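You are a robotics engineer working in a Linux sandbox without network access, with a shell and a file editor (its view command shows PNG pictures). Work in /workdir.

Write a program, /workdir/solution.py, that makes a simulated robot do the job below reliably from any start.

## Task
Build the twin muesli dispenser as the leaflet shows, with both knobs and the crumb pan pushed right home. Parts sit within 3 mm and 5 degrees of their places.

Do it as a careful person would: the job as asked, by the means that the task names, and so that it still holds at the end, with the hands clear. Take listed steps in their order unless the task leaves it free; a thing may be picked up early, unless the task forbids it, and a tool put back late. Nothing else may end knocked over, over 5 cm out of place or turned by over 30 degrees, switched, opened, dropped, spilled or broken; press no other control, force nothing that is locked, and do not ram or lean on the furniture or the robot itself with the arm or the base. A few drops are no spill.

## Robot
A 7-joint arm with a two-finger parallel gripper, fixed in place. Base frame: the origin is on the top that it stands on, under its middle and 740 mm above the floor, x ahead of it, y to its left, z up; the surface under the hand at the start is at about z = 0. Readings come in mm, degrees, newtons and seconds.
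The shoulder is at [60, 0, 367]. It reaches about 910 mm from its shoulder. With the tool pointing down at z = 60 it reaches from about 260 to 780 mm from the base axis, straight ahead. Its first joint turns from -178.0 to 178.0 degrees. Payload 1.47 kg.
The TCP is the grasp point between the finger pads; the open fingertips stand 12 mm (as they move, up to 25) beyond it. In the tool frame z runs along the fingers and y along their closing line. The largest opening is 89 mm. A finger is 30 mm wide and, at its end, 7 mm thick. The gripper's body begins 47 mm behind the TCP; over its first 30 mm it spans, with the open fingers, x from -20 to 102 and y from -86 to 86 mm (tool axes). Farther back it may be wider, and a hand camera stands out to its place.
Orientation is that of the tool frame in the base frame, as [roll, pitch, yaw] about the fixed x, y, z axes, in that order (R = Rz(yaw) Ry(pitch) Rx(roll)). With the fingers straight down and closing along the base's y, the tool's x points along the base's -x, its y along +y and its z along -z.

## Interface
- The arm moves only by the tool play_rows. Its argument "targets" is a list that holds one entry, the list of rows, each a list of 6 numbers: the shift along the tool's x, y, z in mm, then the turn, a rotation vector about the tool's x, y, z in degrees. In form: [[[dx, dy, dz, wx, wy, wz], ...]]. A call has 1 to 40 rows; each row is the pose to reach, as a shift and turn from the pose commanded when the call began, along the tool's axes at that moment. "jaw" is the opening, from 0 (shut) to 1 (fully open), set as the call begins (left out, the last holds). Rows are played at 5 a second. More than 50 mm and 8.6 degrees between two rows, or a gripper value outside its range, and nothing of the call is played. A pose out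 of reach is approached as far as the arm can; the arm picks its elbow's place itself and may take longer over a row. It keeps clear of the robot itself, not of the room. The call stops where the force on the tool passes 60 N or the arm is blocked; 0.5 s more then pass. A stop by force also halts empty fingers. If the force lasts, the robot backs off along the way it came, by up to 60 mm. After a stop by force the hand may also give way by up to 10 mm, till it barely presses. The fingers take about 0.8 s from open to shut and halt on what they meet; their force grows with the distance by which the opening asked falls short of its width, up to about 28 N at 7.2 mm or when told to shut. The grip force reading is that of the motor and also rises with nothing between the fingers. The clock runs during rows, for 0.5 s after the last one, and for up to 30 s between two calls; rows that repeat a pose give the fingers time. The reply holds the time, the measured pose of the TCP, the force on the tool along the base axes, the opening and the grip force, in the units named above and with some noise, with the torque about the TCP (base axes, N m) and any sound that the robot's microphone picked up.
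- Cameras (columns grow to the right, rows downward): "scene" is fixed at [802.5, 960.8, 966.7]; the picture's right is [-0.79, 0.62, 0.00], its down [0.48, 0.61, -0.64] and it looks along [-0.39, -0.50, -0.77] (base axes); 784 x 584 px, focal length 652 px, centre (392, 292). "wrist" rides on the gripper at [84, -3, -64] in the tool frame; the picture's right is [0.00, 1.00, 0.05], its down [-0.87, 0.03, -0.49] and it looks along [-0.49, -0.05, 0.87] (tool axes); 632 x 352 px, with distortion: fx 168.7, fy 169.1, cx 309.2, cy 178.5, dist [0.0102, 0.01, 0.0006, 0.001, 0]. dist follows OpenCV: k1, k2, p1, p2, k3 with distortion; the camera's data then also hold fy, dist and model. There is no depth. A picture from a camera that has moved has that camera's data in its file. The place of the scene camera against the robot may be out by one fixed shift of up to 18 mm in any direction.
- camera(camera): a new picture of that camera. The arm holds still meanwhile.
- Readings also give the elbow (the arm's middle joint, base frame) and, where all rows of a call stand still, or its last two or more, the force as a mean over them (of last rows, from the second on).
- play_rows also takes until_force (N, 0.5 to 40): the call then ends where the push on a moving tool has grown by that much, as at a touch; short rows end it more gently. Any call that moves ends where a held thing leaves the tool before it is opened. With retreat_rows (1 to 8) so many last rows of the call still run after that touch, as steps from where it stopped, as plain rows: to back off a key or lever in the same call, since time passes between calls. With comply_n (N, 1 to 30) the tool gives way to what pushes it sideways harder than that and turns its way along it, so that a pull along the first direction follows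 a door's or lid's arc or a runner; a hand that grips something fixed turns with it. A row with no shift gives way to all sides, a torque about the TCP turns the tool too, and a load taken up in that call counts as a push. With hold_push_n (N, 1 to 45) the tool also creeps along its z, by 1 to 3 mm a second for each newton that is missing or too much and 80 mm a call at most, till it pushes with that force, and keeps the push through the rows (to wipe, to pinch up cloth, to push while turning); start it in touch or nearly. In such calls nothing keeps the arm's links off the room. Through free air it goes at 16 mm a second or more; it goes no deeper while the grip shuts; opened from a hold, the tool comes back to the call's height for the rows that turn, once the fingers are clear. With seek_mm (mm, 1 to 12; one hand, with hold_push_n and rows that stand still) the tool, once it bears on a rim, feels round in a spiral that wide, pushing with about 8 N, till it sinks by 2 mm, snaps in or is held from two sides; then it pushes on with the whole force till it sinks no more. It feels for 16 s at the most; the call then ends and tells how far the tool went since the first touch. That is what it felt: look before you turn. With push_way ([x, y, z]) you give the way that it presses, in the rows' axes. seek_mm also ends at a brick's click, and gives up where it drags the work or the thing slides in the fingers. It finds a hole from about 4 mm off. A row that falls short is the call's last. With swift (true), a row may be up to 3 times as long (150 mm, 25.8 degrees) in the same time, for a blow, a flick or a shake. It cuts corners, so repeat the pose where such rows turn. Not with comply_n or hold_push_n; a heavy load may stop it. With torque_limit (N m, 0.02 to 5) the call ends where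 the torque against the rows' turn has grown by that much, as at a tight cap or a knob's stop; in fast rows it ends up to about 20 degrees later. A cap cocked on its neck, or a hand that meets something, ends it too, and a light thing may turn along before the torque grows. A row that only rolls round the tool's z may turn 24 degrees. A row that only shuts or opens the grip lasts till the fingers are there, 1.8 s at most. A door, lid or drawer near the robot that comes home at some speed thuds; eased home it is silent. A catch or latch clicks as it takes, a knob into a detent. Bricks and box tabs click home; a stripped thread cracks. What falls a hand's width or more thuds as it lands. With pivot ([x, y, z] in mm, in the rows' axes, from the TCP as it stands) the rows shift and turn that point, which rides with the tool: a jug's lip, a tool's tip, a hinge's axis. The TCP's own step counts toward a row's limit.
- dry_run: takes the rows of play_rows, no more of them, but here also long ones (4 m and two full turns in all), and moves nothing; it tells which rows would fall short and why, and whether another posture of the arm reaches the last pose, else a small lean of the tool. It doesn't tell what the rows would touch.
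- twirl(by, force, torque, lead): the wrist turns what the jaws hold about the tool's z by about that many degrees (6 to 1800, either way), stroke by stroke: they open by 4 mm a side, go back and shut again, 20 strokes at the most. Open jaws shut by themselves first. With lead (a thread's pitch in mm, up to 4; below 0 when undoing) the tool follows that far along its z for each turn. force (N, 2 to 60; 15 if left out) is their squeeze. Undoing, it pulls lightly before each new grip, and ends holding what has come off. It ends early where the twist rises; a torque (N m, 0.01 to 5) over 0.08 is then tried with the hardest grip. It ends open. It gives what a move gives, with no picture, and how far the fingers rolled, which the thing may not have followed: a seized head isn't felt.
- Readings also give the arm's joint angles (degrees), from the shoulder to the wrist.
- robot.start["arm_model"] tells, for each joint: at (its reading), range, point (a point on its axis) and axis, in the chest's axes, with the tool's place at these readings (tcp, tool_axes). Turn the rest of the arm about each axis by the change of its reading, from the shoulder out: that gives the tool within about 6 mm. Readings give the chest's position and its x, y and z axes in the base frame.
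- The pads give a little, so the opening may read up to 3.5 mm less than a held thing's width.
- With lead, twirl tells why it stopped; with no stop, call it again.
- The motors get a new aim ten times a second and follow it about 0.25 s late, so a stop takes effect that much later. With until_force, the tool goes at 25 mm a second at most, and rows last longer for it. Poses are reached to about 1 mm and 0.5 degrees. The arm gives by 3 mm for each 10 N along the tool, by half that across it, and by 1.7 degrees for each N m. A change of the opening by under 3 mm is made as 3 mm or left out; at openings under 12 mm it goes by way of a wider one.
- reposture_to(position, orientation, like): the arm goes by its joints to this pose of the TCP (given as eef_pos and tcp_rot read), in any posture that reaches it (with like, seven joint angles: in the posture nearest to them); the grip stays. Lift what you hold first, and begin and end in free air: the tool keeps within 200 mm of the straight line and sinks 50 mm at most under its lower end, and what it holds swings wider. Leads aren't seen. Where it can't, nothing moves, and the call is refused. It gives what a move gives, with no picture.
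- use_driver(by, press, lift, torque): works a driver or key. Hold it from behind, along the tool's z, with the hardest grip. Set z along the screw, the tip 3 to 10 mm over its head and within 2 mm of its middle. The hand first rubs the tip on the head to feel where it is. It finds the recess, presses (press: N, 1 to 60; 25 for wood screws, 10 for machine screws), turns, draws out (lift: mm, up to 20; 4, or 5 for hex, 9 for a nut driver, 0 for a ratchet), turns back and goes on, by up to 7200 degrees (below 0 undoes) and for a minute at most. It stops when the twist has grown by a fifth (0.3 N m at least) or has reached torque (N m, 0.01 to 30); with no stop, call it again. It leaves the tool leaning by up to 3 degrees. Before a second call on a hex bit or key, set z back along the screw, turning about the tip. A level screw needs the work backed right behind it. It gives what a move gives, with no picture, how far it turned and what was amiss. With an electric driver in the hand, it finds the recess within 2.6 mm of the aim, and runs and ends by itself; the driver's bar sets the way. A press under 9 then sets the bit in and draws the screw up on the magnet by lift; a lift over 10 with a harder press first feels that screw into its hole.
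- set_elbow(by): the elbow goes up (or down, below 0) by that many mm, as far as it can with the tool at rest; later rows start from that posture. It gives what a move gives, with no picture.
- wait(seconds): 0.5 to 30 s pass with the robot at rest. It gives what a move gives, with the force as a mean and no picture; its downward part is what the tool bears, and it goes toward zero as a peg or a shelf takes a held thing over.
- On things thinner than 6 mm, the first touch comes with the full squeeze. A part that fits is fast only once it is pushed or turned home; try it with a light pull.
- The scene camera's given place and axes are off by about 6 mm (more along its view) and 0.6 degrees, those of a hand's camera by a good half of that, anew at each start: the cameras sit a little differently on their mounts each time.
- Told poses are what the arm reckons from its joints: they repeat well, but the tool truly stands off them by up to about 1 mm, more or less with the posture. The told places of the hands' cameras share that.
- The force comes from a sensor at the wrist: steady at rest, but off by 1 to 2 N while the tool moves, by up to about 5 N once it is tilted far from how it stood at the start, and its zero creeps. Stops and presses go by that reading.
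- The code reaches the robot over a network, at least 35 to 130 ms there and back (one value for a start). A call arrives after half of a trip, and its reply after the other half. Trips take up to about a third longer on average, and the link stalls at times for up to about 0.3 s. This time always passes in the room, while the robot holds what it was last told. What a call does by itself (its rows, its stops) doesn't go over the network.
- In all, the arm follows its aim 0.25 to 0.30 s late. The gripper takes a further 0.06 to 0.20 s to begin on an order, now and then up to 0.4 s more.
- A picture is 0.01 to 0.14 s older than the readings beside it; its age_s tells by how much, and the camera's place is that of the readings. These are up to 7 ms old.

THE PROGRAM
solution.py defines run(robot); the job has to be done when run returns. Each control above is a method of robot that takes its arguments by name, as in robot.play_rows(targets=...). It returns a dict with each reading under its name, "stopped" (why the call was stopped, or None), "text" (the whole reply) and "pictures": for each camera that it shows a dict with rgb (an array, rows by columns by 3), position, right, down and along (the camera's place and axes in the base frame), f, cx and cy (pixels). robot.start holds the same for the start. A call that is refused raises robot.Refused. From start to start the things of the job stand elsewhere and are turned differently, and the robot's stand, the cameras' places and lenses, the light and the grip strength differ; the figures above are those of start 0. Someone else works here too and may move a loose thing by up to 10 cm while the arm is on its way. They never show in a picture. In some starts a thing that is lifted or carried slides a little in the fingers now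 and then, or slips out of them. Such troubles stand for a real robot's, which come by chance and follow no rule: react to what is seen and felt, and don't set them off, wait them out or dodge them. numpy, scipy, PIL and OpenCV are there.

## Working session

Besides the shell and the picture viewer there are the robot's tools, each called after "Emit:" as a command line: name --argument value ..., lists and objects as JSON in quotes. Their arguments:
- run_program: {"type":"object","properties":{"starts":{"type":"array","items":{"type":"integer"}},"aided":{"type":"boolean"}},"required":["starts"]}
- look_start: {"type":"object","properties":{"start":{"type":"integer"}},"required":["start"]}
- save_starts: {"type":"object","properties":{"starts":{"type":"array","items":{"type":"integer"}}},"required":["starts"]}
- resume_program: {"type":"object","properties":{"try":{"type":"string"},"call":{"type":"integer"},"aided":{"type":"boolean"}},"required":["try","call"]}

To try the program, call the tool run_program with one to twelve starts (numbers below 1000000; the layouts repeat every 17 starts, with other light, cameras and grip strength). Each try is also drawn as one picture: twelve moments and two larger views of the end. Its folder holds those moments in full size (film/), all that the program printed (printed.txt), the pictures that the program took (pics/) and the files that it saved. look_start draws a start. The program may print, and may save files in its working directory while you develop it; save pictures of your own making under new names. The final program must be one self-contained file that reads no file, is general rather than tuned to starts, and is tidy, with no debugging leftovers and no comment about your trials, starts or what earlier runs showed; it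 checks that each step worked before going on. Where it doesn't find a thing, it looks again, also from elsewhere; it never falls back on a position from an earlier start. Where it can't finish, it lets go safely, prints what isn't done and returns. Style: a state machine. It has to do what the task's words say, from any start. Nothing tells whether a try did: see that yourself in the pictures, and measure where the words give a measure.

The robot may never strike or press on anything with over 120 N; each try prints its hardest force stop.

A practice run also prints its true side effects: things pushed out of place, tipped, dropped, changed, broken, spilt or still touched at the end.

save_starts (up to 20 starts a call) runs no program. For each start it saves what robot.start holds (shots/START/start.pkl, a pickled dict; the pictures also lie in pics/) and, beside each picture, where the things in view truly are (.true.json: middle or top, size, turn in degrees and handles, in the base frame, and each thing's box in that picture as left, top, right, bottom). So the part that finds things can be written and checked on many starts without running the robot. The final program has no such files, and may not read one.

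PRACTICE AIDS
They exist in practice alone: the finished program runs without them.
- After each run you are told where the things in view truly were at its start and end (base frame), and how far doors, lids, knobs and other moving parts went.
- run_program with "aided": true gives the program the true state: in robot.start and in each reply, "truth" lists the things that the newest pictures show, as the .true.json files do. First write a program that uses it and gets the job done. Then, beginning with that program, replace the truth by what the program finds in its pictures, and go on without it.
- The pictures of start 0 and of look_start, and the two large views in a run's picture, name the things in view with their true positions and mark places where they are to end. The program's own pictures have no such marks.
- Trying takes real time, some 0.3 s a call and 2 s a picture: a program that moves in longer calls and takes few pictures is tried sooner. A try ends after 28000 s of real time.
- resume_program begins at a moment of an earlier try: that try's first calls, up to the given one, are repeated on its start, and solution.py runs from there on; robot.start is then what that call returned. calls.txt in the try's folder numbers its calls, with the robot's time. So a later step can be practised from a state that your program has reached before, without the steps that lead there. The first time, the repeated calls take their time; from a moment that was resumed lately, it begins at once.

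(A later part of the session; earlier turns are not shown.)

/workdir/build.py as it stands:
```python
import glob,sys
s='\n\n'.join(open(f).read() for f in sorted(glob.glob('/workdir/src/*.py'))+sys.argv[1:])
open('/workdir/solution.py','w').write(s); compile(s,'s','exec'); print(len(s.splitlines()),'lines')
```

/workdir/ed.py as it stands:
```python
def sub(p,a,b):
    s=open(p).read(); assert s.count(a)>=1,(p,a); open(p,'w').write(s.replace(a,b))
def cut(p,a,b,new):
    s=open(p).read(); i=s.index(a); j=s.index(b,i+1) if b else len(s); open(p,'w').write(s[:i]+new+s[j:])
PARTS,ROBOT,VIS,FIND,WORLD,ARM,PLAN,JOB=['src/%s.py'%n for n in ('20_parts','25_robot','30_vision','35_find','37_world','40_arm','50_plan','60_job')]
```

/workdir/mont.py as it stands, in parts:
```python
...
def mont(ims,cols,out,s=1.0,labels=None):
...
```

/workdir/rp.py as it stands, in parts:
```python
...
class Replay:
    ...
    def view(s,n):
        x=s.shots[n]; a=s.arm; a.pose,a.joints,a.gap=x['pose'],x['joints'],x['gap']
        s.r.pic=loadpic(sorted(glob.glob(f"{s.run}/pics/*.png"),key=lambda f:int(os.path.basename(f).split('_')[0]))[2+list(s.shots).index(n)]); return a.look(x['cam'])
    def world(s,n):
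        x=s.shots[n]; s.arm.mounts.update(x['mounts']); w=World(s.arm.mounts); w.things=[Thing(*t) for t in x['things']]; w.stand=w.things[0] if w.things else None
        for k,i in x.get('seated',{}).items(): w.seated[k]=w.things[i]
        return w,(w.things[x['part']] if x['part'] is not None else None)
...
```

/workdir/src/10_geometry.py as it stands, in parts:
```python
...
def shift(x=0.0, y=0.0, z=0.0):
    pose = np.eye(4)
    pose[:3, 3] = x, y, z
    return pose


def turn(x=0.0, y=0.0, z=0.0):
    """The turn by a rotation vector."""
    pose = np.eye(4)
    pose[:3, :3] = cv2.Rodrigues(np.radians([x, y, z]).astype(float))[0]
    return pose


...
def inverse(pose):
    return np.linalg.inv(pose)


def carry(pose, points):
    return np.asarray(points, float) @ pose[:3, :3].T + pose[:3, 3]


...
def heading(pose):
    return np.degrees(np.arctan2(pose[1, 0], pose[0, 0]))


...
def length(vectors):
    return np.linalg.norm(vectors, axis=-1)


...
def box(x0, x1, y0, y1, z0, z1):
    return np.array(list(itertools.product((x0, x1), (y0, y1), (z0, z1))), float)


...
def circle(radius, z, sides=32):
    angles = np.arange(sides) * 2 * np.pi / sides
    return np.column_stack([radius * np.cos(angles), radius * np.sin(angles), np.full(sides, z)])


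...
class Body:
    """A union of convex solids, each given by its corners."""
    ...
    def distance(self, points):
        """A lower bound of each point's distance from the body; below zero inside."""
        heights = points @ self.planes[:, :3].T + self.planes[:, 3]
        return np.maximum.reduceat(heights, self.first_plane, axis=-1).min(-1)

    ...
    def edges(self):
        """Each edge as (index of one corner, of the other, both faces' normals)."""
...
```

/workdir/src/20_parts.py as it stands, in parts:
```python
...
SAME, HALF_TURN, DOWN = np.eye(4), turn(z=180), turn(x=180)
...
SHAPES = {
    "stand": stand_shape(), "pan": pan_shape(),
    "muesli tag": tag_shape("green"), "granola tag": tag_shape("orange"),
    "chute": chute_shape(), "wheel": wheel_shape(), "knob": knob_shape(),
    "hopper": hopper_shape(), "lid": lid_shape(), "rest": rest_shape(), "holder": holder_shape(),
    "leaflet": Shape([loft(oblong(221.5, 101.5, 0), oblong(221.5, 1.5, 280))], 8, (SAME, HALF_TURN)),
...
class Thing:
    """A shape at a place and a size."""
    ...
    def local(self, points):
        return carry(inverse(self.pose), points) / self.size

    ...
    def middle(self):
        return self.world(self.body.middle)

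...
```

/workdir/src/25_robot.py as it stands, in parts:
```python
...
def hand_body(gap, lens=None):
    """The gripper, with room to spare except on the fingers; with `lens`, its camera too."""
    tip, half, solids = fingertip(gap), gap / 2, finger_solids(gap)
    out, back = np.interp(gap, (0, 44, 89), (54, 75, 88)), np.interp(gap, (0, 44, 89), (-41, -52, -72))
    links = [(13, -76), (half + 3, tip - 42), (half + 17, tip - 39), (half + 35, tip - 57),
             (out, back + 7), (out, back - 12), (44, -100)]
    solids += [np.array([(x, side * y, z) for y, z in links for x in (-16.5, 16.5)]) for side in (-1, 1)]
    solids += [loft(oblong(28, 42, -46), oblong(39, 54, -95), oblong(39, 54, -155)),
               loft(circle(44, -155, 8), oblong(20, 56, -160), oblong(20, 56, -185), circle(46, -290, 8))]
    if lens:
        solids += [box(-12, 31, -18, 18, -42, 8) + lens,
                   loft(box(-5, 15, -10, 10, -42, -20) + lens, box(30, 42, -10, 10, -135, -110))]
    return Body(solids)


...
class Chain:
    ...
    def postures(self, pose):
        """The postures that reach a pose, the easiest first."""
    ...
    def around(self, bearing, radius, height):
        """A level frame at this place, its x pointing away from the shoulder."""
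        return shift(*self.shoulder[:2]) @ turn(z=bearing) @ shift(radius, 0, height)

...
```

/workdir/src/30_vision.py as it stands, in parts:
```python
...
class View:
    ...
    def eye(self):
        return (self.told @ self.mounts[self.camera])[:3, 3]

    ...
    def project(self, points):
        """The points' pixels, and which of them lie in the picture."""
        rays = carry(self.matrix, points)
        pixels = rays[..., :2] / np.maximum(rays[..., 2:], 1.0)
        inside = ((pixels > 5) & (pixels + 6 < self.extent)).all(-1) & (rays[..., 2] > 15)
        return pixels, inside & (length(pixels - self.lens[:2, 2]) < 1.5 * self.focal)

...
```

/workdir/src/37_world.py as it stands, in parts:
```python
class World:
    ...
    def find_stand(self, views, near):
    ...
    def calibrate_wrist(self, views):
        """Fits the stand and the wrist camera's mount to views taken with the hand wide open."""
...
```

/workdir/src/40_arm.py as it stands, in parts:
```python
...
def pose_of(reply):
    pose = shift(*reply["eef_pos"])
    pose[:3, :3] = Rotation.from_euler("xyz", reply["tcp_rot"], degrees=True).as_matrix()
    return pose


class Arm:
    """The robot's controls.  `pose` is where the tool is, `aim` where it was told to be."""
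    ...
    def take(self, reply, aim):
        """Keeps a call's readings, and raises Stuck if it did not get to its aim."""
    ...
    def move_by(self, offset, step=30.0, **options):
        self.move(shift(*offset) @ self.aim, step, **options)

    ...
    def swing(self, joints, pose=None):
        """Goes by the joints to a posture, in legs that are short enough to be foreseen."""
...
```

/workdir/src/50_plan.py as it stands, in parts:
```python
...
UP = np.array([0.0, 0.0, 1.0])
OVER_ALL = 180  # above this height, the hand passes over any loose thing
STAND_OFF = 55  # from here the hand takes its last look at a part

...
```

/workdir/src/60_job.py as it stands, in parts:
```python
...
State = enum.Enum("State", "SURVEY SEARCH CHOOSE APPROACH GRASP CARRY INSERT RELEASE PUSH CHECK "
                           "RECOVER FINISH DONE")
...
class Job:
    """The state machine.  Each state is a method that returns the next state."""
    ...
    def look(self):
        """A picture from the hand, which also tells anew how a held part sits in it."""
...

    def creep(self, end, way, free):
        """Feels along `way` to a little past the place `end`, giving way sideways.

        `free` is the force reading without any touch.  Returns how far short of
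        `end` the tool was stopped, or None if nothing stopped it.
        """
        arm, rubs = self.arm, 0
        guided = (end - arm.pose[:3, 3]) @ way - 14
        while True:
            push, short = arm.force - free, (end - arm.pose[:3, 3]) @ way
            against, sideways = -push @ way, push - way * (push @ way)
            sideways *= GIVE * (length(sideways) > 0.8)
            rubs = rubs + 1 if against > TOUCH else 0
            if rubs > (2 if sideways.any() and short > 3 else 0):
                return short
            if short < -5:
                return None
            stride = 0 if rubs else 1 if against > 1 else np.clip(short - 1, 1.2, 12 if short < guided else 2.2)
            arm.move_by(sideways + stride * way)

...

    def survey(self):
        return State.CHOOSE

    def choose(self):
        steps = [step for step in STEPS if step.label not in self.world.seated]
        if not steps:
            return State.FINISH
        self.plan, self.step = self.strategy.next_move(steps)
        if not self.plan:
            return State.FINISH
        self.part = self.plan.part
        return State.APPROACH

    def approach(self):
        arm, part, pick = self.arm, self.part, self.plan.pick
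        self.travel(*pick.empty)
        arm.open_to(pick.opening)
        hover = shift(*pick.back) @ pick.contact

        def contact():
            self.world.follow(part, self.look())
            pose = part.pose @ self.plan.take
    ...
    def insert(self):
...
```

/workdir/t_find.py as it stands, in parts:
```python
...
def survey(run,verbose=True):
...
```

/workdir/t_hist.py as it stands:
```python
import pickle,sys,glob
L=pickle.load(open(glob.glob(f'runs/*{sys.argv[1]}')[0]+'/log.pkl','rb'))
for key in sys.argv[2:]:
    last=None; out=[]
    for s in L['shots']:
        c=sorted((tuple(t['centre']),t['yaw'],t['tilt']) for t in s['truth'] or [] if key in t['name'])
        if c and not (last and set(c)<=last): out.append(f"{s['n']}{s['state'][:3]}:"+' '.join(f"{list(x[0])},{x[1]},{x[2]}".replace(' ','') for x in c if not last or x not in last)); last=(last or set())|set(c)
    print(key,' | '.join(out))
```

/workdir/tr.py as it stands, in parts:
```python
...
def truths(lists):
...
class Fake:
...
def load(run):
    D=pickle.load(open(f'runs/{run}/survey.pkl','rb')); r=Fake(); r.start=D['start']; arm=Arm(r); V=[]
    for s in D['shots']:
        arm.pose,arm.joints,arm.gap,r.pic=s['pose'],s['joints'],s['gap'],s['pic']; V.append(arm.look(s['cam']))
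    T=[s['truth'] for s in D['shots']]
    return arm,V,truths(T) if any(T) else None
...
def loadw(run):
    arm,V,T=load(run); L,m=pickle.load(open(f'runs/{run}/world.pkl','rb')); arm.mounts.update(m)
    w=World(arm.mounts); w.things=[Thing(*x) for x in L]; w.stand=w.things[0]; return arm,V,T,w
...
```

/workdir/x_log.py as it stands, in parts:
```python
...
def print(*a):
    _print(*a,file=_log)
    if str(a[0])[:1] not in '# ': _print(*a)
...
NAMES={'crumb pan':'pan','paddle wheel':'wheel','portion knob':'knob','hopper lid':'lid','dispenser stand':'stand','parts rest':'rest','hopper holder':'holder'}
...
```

View /workdir/v/b.png

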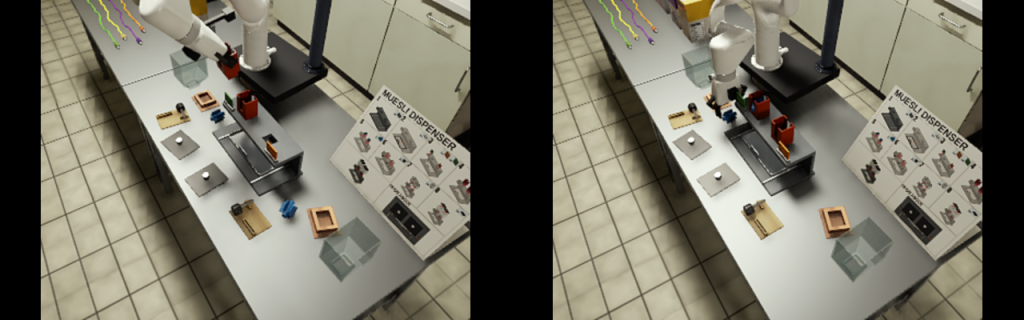

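```bash
cd /workdir && export OMP_NUM_THREADS=1 OPENBLAS_NUM_THREADS=1 && cat > /tmp/a.py <<'E'
import sys; sys.path.insert(0,'/workdir')
from rp import *
ims=[]
c=[]
for i in range(17):
    r=Fake(); r.start=pickle.load(open(f'shots/{i}/start.pkl','rb')); arm=Arm(r); r.pic=r.start['pictures']['scene']; v=arm.look('scene')
    p=carry(arm.pose,(0,0,-110)); px,ins=v.project(p); e=carry(inverse(arm.pose),v.eye)
    if ins: c.append((abs(e[0])/length(e),i,v,arm.pose,px,e))
c.sort(key=lambda x:x[0])
for _,i,v,T,px,e in c[:4]:
    print(i,e)
    k=3; size=420; M=np.array([[k,0,size/2-k*px[0]],[0,k,size/2-k*px[1]]]); im=cv2.warpAffine(v.rgb[:,:,::-1],M,(size,size),flags=cv2.INTER_CUBIC)
    for x in (-80,-60,-40):
        for z in (-80,-100,-120,-140,-160,-180):
            q=M@np.r_[v.project(carry(T,(x,0,z)))[0],1]; cv2.circle(im,tuple(q.round().astype(int)),2,(0,0,255),-1)
    ims.append(im)
mont(ims,4,'v/a.png')
E
python3 /tmp/a.py
```

```text
2 [ -37.5   361.06 -893.77]
15 [-191.5 -460.  -900.8]
5 [-190.96 -412.81 -827.9 ]
1 [-249.3  263.2 -801.1]
```

View /workdir/v/a.png

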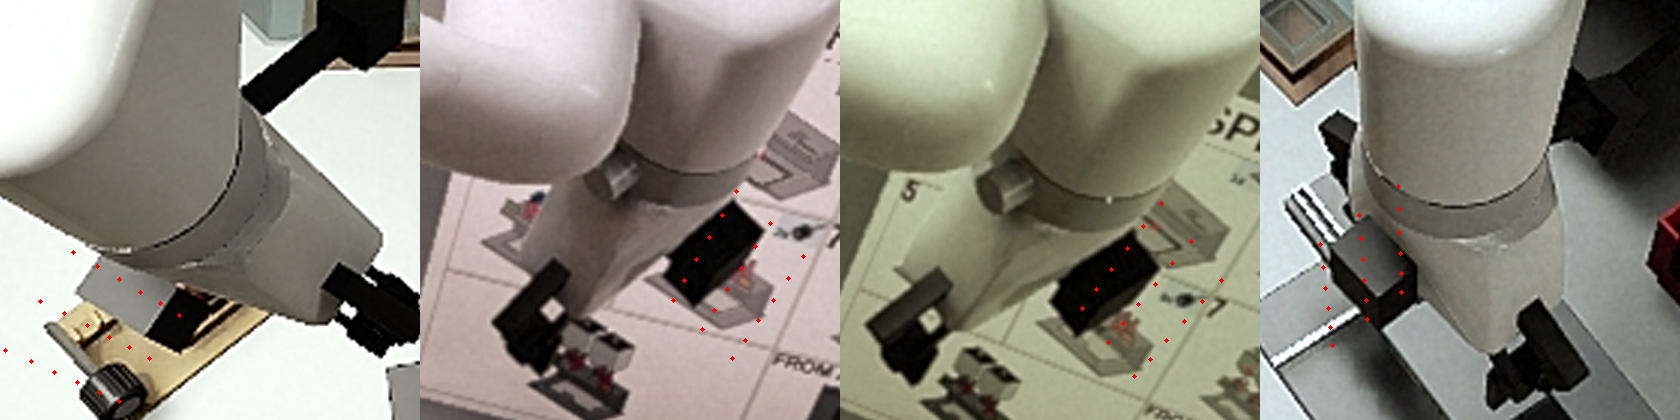

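```bash
cd /workdir && export OMP_NUM_THREADS=1 OPENBLAS_NUM_THREADS=1 && ls runs/*/world.pkl | tr '\n' ' '; cat > /tmp/a.py <<'E'
import sys; sys.path.insert(0,'/workdir')
from rp import *
ims=[]
B=eval(sys.argv[1])
for i in (2,15,5,1,0,3,7,9):
    g=sorted(glob.glob(f'runs/*_start{i}/world.pkl'))
    if not g: continue
    arm,V,T,w=loadw(g[0].split('/')[1]); r=arm.robot; arm.take(r.start,pose_of(r.start)); r.pic=r.start['pictures']['scene']; v=arm.look('scene'); T=arm.pose
    p=carry(arm.pose,(0,0,-110)); px,ins=v.project(p)
    k=2.4; size=380; M=np.array([[k,0,size/2-k*px[0]],[0,k,size/2-k*px[1]]]); im=cv2.warpAffine((255*(v.rgb[:,:,::-1]/255)**.6).astype(np.uint8),M,(size,size),flags=cv2.INTER_CUBIC)
    P=lambda x:(v.project(carry(T,x))[0]*k+M[:,2]).round().astype(np.int32)
    b=Body([box(*B)])
    for a,c,_,_ in b.edges(): cv2.line(im,tuple(P(b.corners[a])),tuple(P(b.corners[c])),(0,0,255),1)
    for s in hand_body(89,arm.lens).solids[4:]: cv2.polylines(im,[cv2.convexHull(P(s))],True,(0,200,0),1)
    ims.append(im)
mont(ims,4,'v/a.png')
E
python3 /tmp/a.py "(-62,-35,-13,13,-148,-78)"
```

```text
runs/011_start0/world.pkl runs/011_start1/world.pkl runs/011_start10/world.pkl runs/011_start11/world.pkl runs/011_start2/world.pkl runs/011_start3/world.pkl runs/011_start4/world.pkl runs/011_start5/world.pkl runs/011_start6/world.pkl runs/011_start7/world.pkl runs/011_start8/world.pkl runs/011_start9/world.pkl 
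```

View /workdir/v/a.png

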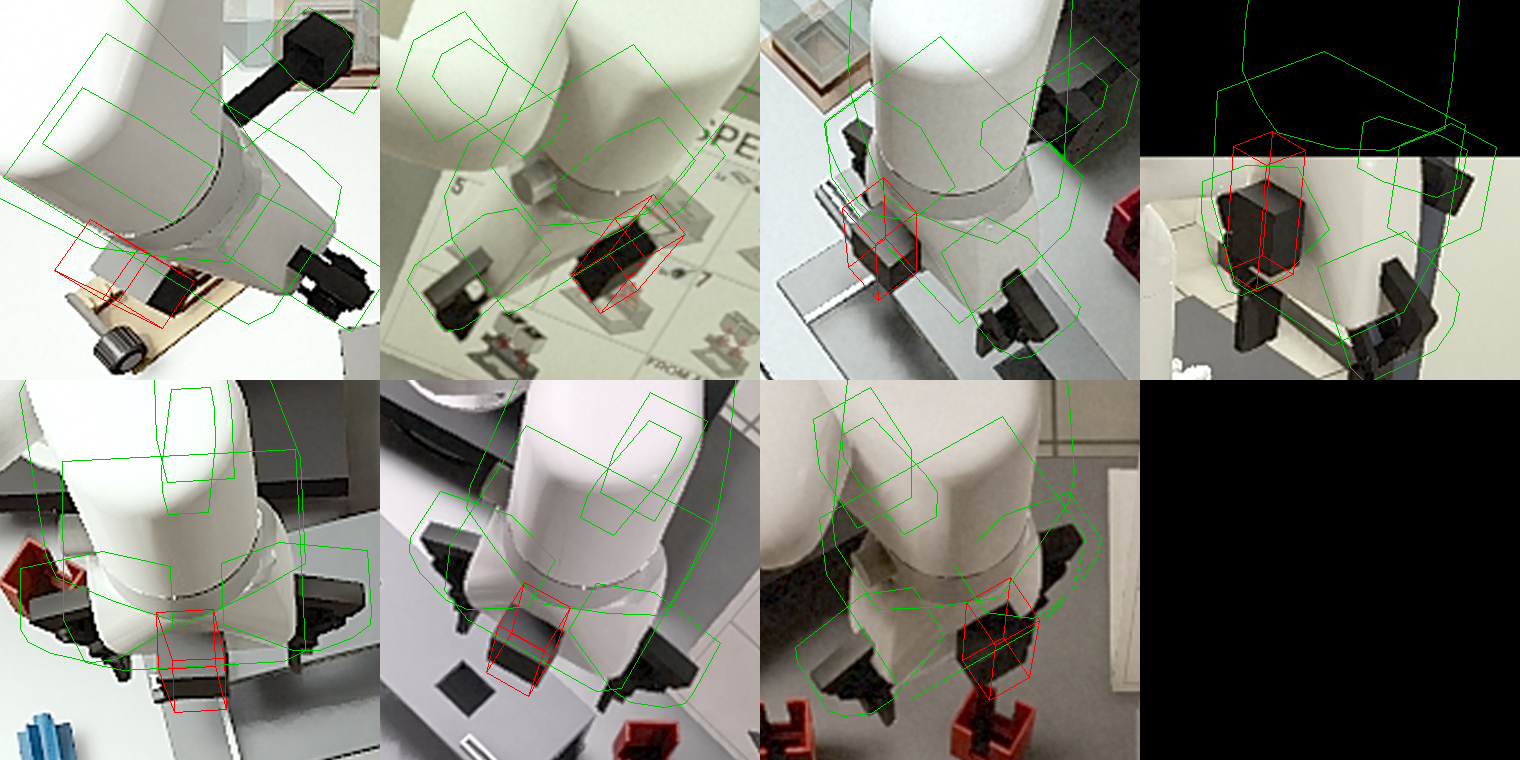

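```bash
cd /workdir && export OMP_NUM_THREADS=1 OPENBLAS_NUM_THREADS=1 && python3 - <<'E'
from ed import *
sub(ROBOT,"""        solids += [box(-12, 31, -18, 18, -42, 8) + lens,
""","""        solids += [box(-62, -28, -19, 19, -130, -77), box(-12, 31, -18, 18, -42, 8) + lens,
""")
sub(ROBOT,"with `lens`, its camera too.","with `lens`, its fittings too.")
E
grep -n "APPROACH\|approach>None\|recover" runs/020_start5/log.txt | cut -c1-170 | head -24; python3 t_hist.py 020_start5 knob; cat t_plan.py; cat x_survey.py
```

```text
53:#363 approach>None  knob[-18,-118,79|46]
54:APPROACH: the knob is not where it was
55:#364 recover>SEAR  
58:#367 approach>None  knob[-47,-34,88|48]
59:APPROACH: the knob is not where it was
60:#368 recover>SEAR  
63:#371 approach>None  knob[53,28,91|44]
64:APPROACH: the knob is not where it was
65:#372 recover>SEAR  
68:#378 approach>None  knob[52,-9.4,-92|55]
69:APPROACH: the knob is not where it was
70:#379 recover>SEAR  
73:#385 approach>None  knob[-46,-48,-90|36]
74:APPROACH: the knob is not where it was
75:#386 recover>SEAR  
78:#389 approach>None  knob[58,17,-3.3|42]
79:APPROACH: the knob is not where it was
80:#390 recover>SEAR  
90:#434 approach>None  knob[-61,-20,97|53]
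91:APPROACH: the knob is not where it was
92:#435 recover>FINI  
knob 6sur:[231.0,-445.0,21.0],30.0,90 [602.0,-209.0,21.0],45.0,90 | 404car:[408.0,-168.0,193.0],34.0,86 | 406car:[407.0,-167.0,151.0],34.0,89 | 428rel:[377.0,-121.0,153.0],34.0,91
from tr import *
for i in map(int,sys.argv[1:]):
    arm,T,st=world_of(i); w=World(arm.mounts); w.stand,w.things=st,T; w.footprints=[t.world(t.body.corners) for t in T]; q=arm.joints; t0=time.time(); print(i,end=': ')
    S=Strategy(arm,w)
    for n in range(20):
        steps=[s for s in STEPS if s.label not in w.seated]
        if not steps: break
        r,step=S.next_move(steps)
        if r:
            p=r.part
            a=S.planner().route(q,r.pick.empty[1],r.pick.opening,np.zeros((0,3)))
            b=S.planner(p).route(r.pick.loaded[1],r.put.loaded[1],r.width,p.at(inverse(r.hold)).world(thinned(p.shape.skin,300))); q=r.put.empty[1]
            if r.cost>30 or not a or not b or not step: print(('' if step else 'PARK ')+f"{p.name[:4]} {r.cost:.0f}(w{r.width/p.size:.0f} L{lean(r.pick.contact):.0f},{lean(r.put.contact):.0f};{r.pick.cost:.0f},{r.put.cost:.0f} j5 {r.pick.empty[1][4]:.0f})",f"[{len(a) if a else 'X'}{len(b) if b else 'X'}]",end=' ')
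        else: step=steps[0]; p=w.loose(step.part)[0]; print(step.part,'NONE',end=' ')
        if step: p.pose=w.seat(step); w.seated[step.label]=p
        else: p.pose=r.goal
    print('t',round(time.time()-t0),flush=True)
import pickle
np.set_printoptions(precision=1,suppress=True,linewidth=200)
def run(robot):
    arm=Arm(robot); c=arm.chain; shots=[]; truth={}
    def shot(cam):
        o=robot.camera(camera=cam); shots.append(dict(cam=cam,pic=o['pictures'][cam],pose=arm.pose,joints=arm.joints,gap=arm.gap,truth=o.get('truth')))
        for t in o.get('truth') or []: truth[t['name']]=t
    def go(p,h):
        b=c.bearing(p); r=np.clip(length((p-c.shoulder)[:2]),300,660)
        T=c.around(b,r,340)@turn(z=h-b)@DOWN; q=c.postures(T)[0]; q0=arm.joints
        n=int(abs(q[0]-q0[0])//60)+1
        for k in range(1,n+1):
            qq=q0+(q-q0)*k/n; ok=arm.swing(T if k==n else c.place(qq)[0],qq)
            if not ok or abs(arm.joints-qq).max()>8: print(ok,arm.stopped,qq,arm.joints-qq)
    sc=robot.start['pictures']['scene']; hit=sc['position']-sc['along']*sc['position'][2]/sc['along'][2]; b0=c.bearing(hit); r0=length((hit-c.shoulder)[:2])
    arm.move(shift(z=max(0,360-arm.pose[2,3]))@arm.aim)
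    for b in (b0-15,b0+10): go(c.around(b,r0+20,0)[:3,3],b); shot('wrist')
    s=truth['dispenser stand']; S=shift(*s['centre'])@turn(z=s['yaw'])
    for k,(x,y) in enumerate([(100,130),(400,-60),(200,-130),(-20,-130),(-230,-130),(-430,-80)]):
        go(carry(S,(x,y,0)),s['yaw']-90); shot('wrist')
        if k in (0,5): shot('scene')
    pickle.dump(dict(start=robot.start,shots=shots),open('survey.pkl','wb'))
```

```bash
cd /workdir && export OMP_NUM_THREADS=1 OPENBLAS_NUM_THREADS=1 && python3 rp.py 020_start5 363 364
```

```text
(no output)
```

View /workdir/v/a.png

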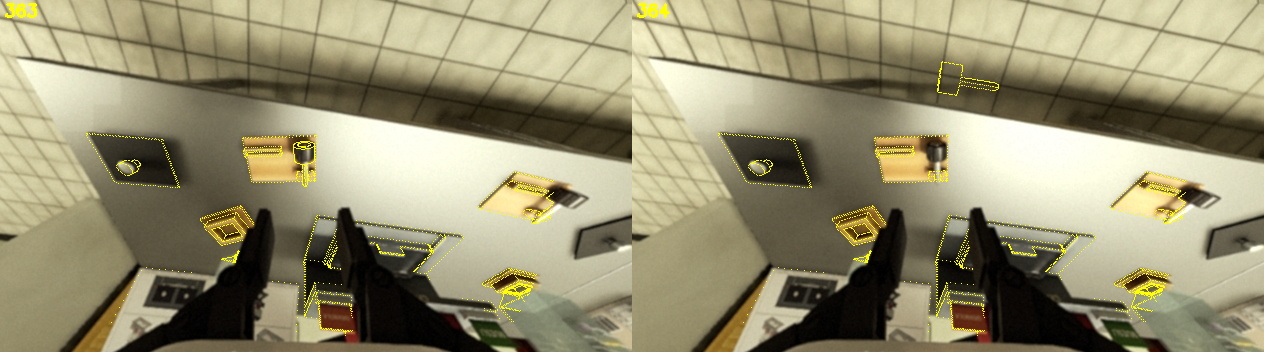

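```bash
cd /workdir && export OMP_NUM_THREADS=1 OPENBLAS_NUM_THREADS=1 && cat > /tmp/a.py <<'E'
import sys; sys.path.insert(0,'/workdir')
from rp import *
for i in range(17):
    L=[json.load(open(f))['things'] for j in (i,) for f in glob.glob(f'shots/{j}/pics/*.true.json')]
    g=sorted(glob.glob(f'runs/*_start{i}/survey.pkl'))
    if g: L+=[s['truth'] for s in pickle.load(open(g[0],'rb'))['shots']]
    T=truths(L); st=[t for t in T if t.name=='stand'][0]
    U={(t['name'],tuple(np.round(np.array(t['centre'])/30))):t for l in L for t in l or [] if NAMES.get(t['name'],t['name']) not in SHAPES and 'centre' in t}
    o=[]
    for t in U.values():
        b=Thing('x',shift(*t['centre'])@turn(z=t['yaw']),1,Body([box(*[s*k/2 for s in t['size'] for k in (-1,1)])]))
        d,n=min((b.body.distance(b.local(p.middle[None]))[0],p.name) for p in T if p.name not in('leaflet','rest','holder'))
        if d<330: o.append(f"{t['name']}{[int(x) for x in t['size']]}@{st.local(b.middle)[:2].round()} {d:.0f} {n}")
    print(i,'; '.join(o))
E
python3 /tmp/a.py; (python3 t_find.py 0 1 2 3 4 5 > /tmp/f0.txt & python3 t_find.py 6 7 8 9 10 11 > /tmp/f1.txt; wait); cat /tmp/f0.txt /tmp/f1.txt | cut -c5-
```

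```text
0 
1 
2 
3 
4 pineapple concentrate box[105, 160, 190]@[-867.  133.] 289 muesli tag
5 pineapple concentrate box[105, 160, 190]@[-822.  134.] 328 lid
6 
7 
8 
9 
10 
11 
12 
start0 stand [-0.9   0.88  0.09] 0.4 -0.004 t 4 | chut 49 46 /  | whee 47 44 /  | pan 35 /  | sc 0.6 | leaf 46(6,0) / 42 | lid 63 56 / 35 | rest 43 34 / 22 | hold 66 58 / 10 | knob 47 45 / 39 | mues 48 / 1 | gran 50(6,8) / 18 | hopp 38 37 / 20 | t 27
start1 stand [-0.82  0.12 -0.99] 0.5 -0.0 t 4 | chut 44 44 / 20 | whee 46 42 /  | pan 36(3,179) /  | sc 0.53 | leaf 33(33,0) / 33 | lid 81 67 / 38 | rest 42 39 / 26 | hold 61 /  | knob 51 47 / 34 | mues 52 / 5 | gran 14(14,5) / 5 | hopp 33 25(10,0) / 24 | t 37
start2 stand [-1.06  0.89 -0.61] 0.2 -0.001 t 4 | chut 51 46 /  | whee 52 45 /  | pan 34(4,3) /  | sc 0.63 | leaf 47(17,0) / 40 | lid 78 71 /  | rest 49 41 / 11 | hold 47 4(404,180) /  | knob 49(178,100) 42(6,0) / 42 | mues 41(5,0) / 9 | gran 48(7,1) / 5 | hopp 40 29(9,1) / 22 | t 36
start3 stand [-0.9   0.24 -1.31] 0.1 -0.001 t 4 | chut 47 37 /  | whee 47 40 /  | pan 38 /  | sc 0.59 | leaf 45(15,1) / 45 | lid 74 71 / 19 | rest 42 27(217,26) / 23 | hold 18(9,180) 16(168,180) / 12 | knob 41(8,1) 35(7,2) / 29 | mues 42 / 4 | gran 23(8,2) / 14 | hopp 33 26(11,0) / 24 | t 38
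start4 stand [-0.21 -0.01  0.27] 0.2 -0.004 t 4 | chut 52 50 /  | whee 51 37 /  | pan 37 / 27 | sc 0.63 | leaf 46(23,0) / 33 | lid 74 63 / 27 | rest 41 29(1,179) / 28 | hold 65 58 /  | knob 50 48 / 33 | mues 16(5,3) / 0 | gran 57 / 5 | hopp 35 27 / 26 | t 37
start5 stand [-0.21  0.32 -2.23] 0.4 0.001 t 4 | chut 40(4,2) 37 /  | whee 47 37 /  | pan 37 /  | sc 0.46 | leaf 38(21,1) / 28 | lid 64(4,1) 64 / 35 | rest 48 35 / 23 | hold 68 32(390,180) / 24 | knob 45(8,0) 37(462,149) / 33 | mues  /  | gran 33(5,4) / 13 | hopp 35 32(11,0) / 19 | t 38
start6 stand [-0.95  0.77 -0.67] 0.5 -0.003 t 4 | chut 48 46 / 18 | whee 45 42 /  | pan 34 /  | sc 0.57 | leaf 36(41,0) / 30 | lid 69 63 / 17 | rest 37 31(602,160) / 21 | hold 53 22(384,180) /  | knob 47(8,0) 45(7,1) / 41 | mues 28(6,0) / 4 | gran 30 / 11 | hopp 36 34 / 20 | t 39
start7 stand [-0.53  0.48 -0.83] 0.4 -0.002 t 4 | chut 49 48 /  | whee 48 48 /  | pan 39 /  | sc 0.5 | leaf 36(24,1) / 28 | lid 81 70 / 23 | rest 43 29 / 25 | hold 63 27 /  | knob 55 51 / 42 | mues 7(26,116) / 7 | gran 39 / 11 | hopp 34 32(9,0) / 26 | t 37
start8 stand [-0.47  1.24  0.21] 0.4 -0.002 t 4 | chut 54 46 /  | whee 45 36 /  | pan 30 / 27 | sc 0.53 | leaf 36(17,0) / 36 | lid 81 68 / 32 | rest 41 30 / 29 | hold 67 62 / 0 | knob 41(489,119) 40(643,120) / 38 | mues 0(33,90) /  | gran 34(8,0) / 8 | hopp 34 32(1,180) / 30 | t 38
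start9 stand [-2.01  0.29  0.44] 0.1 -0.004 t 4 | chut 46 42 / 14 | whee 47 39 /  | pan 33(4,1) /  | sc 0.59 | leaf 25(46,0) / 12 | lid 66 63 / 42 | rest 52 37 / 25 | hold 66 40 /  | knob 58 52 / 34 | mues 4(14,2) / 1 | gran 59(5,1) / 10 | hopp 36 29 / 16 | t 38
start10 stand [-0.96  1.03 -0.48] 0.3 -0.001 t 4 | chut 49 46 /  | whee 46 41 /  | pan 33(4,0) /  | sc 0.54 | leaf 44(17,0) / 39 | lid 71 71 /  | rest 45 44 / 19 | hold 66 24 /  | knob 53 49(7,0) / 47 | mues 38(7,1) / 4 | gran 49(7,0) / 5 | hopp 33 28(9,1) / 19 | t 36
start11 stand [-0.86  1.26 -0.6 ] 0.2 -0.003 t 4 | chut 50 47 /  | whee 50 46 /  | pan 36(4,0) /  | sc 0.61 | leaf 37(4,0) / 36 | lid 73 69 / 29 | rest 49 39 / 24 | hold 61 20(9,180) /  | knob 51(6,1) 49 / 41 | mues 27(15,1) / 21 | gran 50(6,1) / 17 | hopp 32 31(10,0) / 22 | t 37Traceback (most recent call last):
  File "/tmp/a.py", line 7, in <module>
    T=truths(L); st=[t for t in T if t.name=='stand'][0]
  File "/workdir/tr.py", line 16, in truths
    size=[t for t in T.values() if 'stand' in t['name']][0]['size'][0]/320
         ~~~~~~~~~~~~~~~~~~~~~~~~~~~~~~~~~~~~~~~~~~~~~~~^^^
IndexError: list index out of range
/workdir/src/35_find.py:73: RuntimeWarning: divide by zero encountered in divide
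  u, v = u / depth, v / depth
/workdir/src/30_vision.py:121: RuntimeWarning: invalid value encountered in cast
  index = slants.astype(np.int32) % self.SLANTS * height + np.clip(rows + 0.5, 0, height - 1).astype(np.int32)
```

```bash
cd /workdir && export OMP_NUM_THREADS=1 OPENBLAS_NUM_THREADS=1 && cp -r src /tmp/src_020 && python3 - <<'E'
from ed import *
cut(JOB,"    def survey(self):","    def choose(self):",'''    def survey(self):
        """Finds the stand, and from it how the hand's camera really sits."""
        arm, world, chain = self.arm, self.world, self.arm.chain
        arm.move_by(max(0, HIGH + 20 - arm.pose[2, 3]) * UP, jaw=1.0)
        scene = arm.look("scene")
        centre = scene.eye - scene.told[:3, 2] * scene.eye[2] / scene.told[2, 2]
        radius, views = length((centre - chain.shoulder)[:2]), []
        for side in (-15, 10, 40, -45, 70, -75):
            spot = chain.around(chain.bearing(centre) + side, radius + 20, 0)
            views.append(self.look_down(spot[:3, 3], heading(spot)))
            if len(views) > 1 and world.find_stand(views, spot[:3, 3]):
                break
        else:
            return State.FINISH
        spot = world.stand.world((-30, -40, 0))
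        views += [self.look_down(spot, chain.bearing(spot) + side, world.table + 240) for side in (-110, 0, 110)]
        self.views = views + self.sweep()
        world.calibrate_wrist([view for view in self.views if view.camera == "wrist"])
        return State.SEARCH

''')
sub(JOB,"    def creep(self",'''    def look_down(self, spot, facing, height=HIGH):
        """A picture from above a spot, or from as near to that as the arm gets."""
        arm, chain = self.arm, self.arm.chain
        bearing, radius = chain.bearing(spot), np.clip(length((spot - chain.shoulder)[:2]), 260, 660)
        for side in (0, -15, 15):
            pose = chain.around(bearing, radius, height) @ turn(z=facing + side - bearing) @ DOWN
            for joints in chain.postures(pose)[:1]:
                arm.swing(joints, pose)
                return arm.look("wrist")
        return arm.look("wrist")

    def sweep(self):
        """Pictures of the whole table from both cameras, looking to the back and to the front."""
        stand, views = self.world.stand, []
        for facing, spots in ((90, [(-400, -20), (-200, -20), (0, -20), (200, -20)]),
                              (-90, [(100, 130), (400, -60), (200, -130), (-20, -130), (-230, -130), (-430, -80)])):
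            for x, y in spots:
                views.append(self.look_down(stand.world((x, y, 0)), heading(stand.pose) + facing))
                if abs(x) >= 400:
                    views.append(self.arm.look("scene"))
        return views

    def creep(self''')
sub(PLAN,"STAND_OFF = 55","HIGH = 340  # and from this one it looks over the table\nSTAND_OFF = 55")
E
cat > x_stop.py <<'E'
Job.search=lambda s: State.DONE
E
python3 build.py x_stop.py x_log.py
```

```text
1848 lines
```

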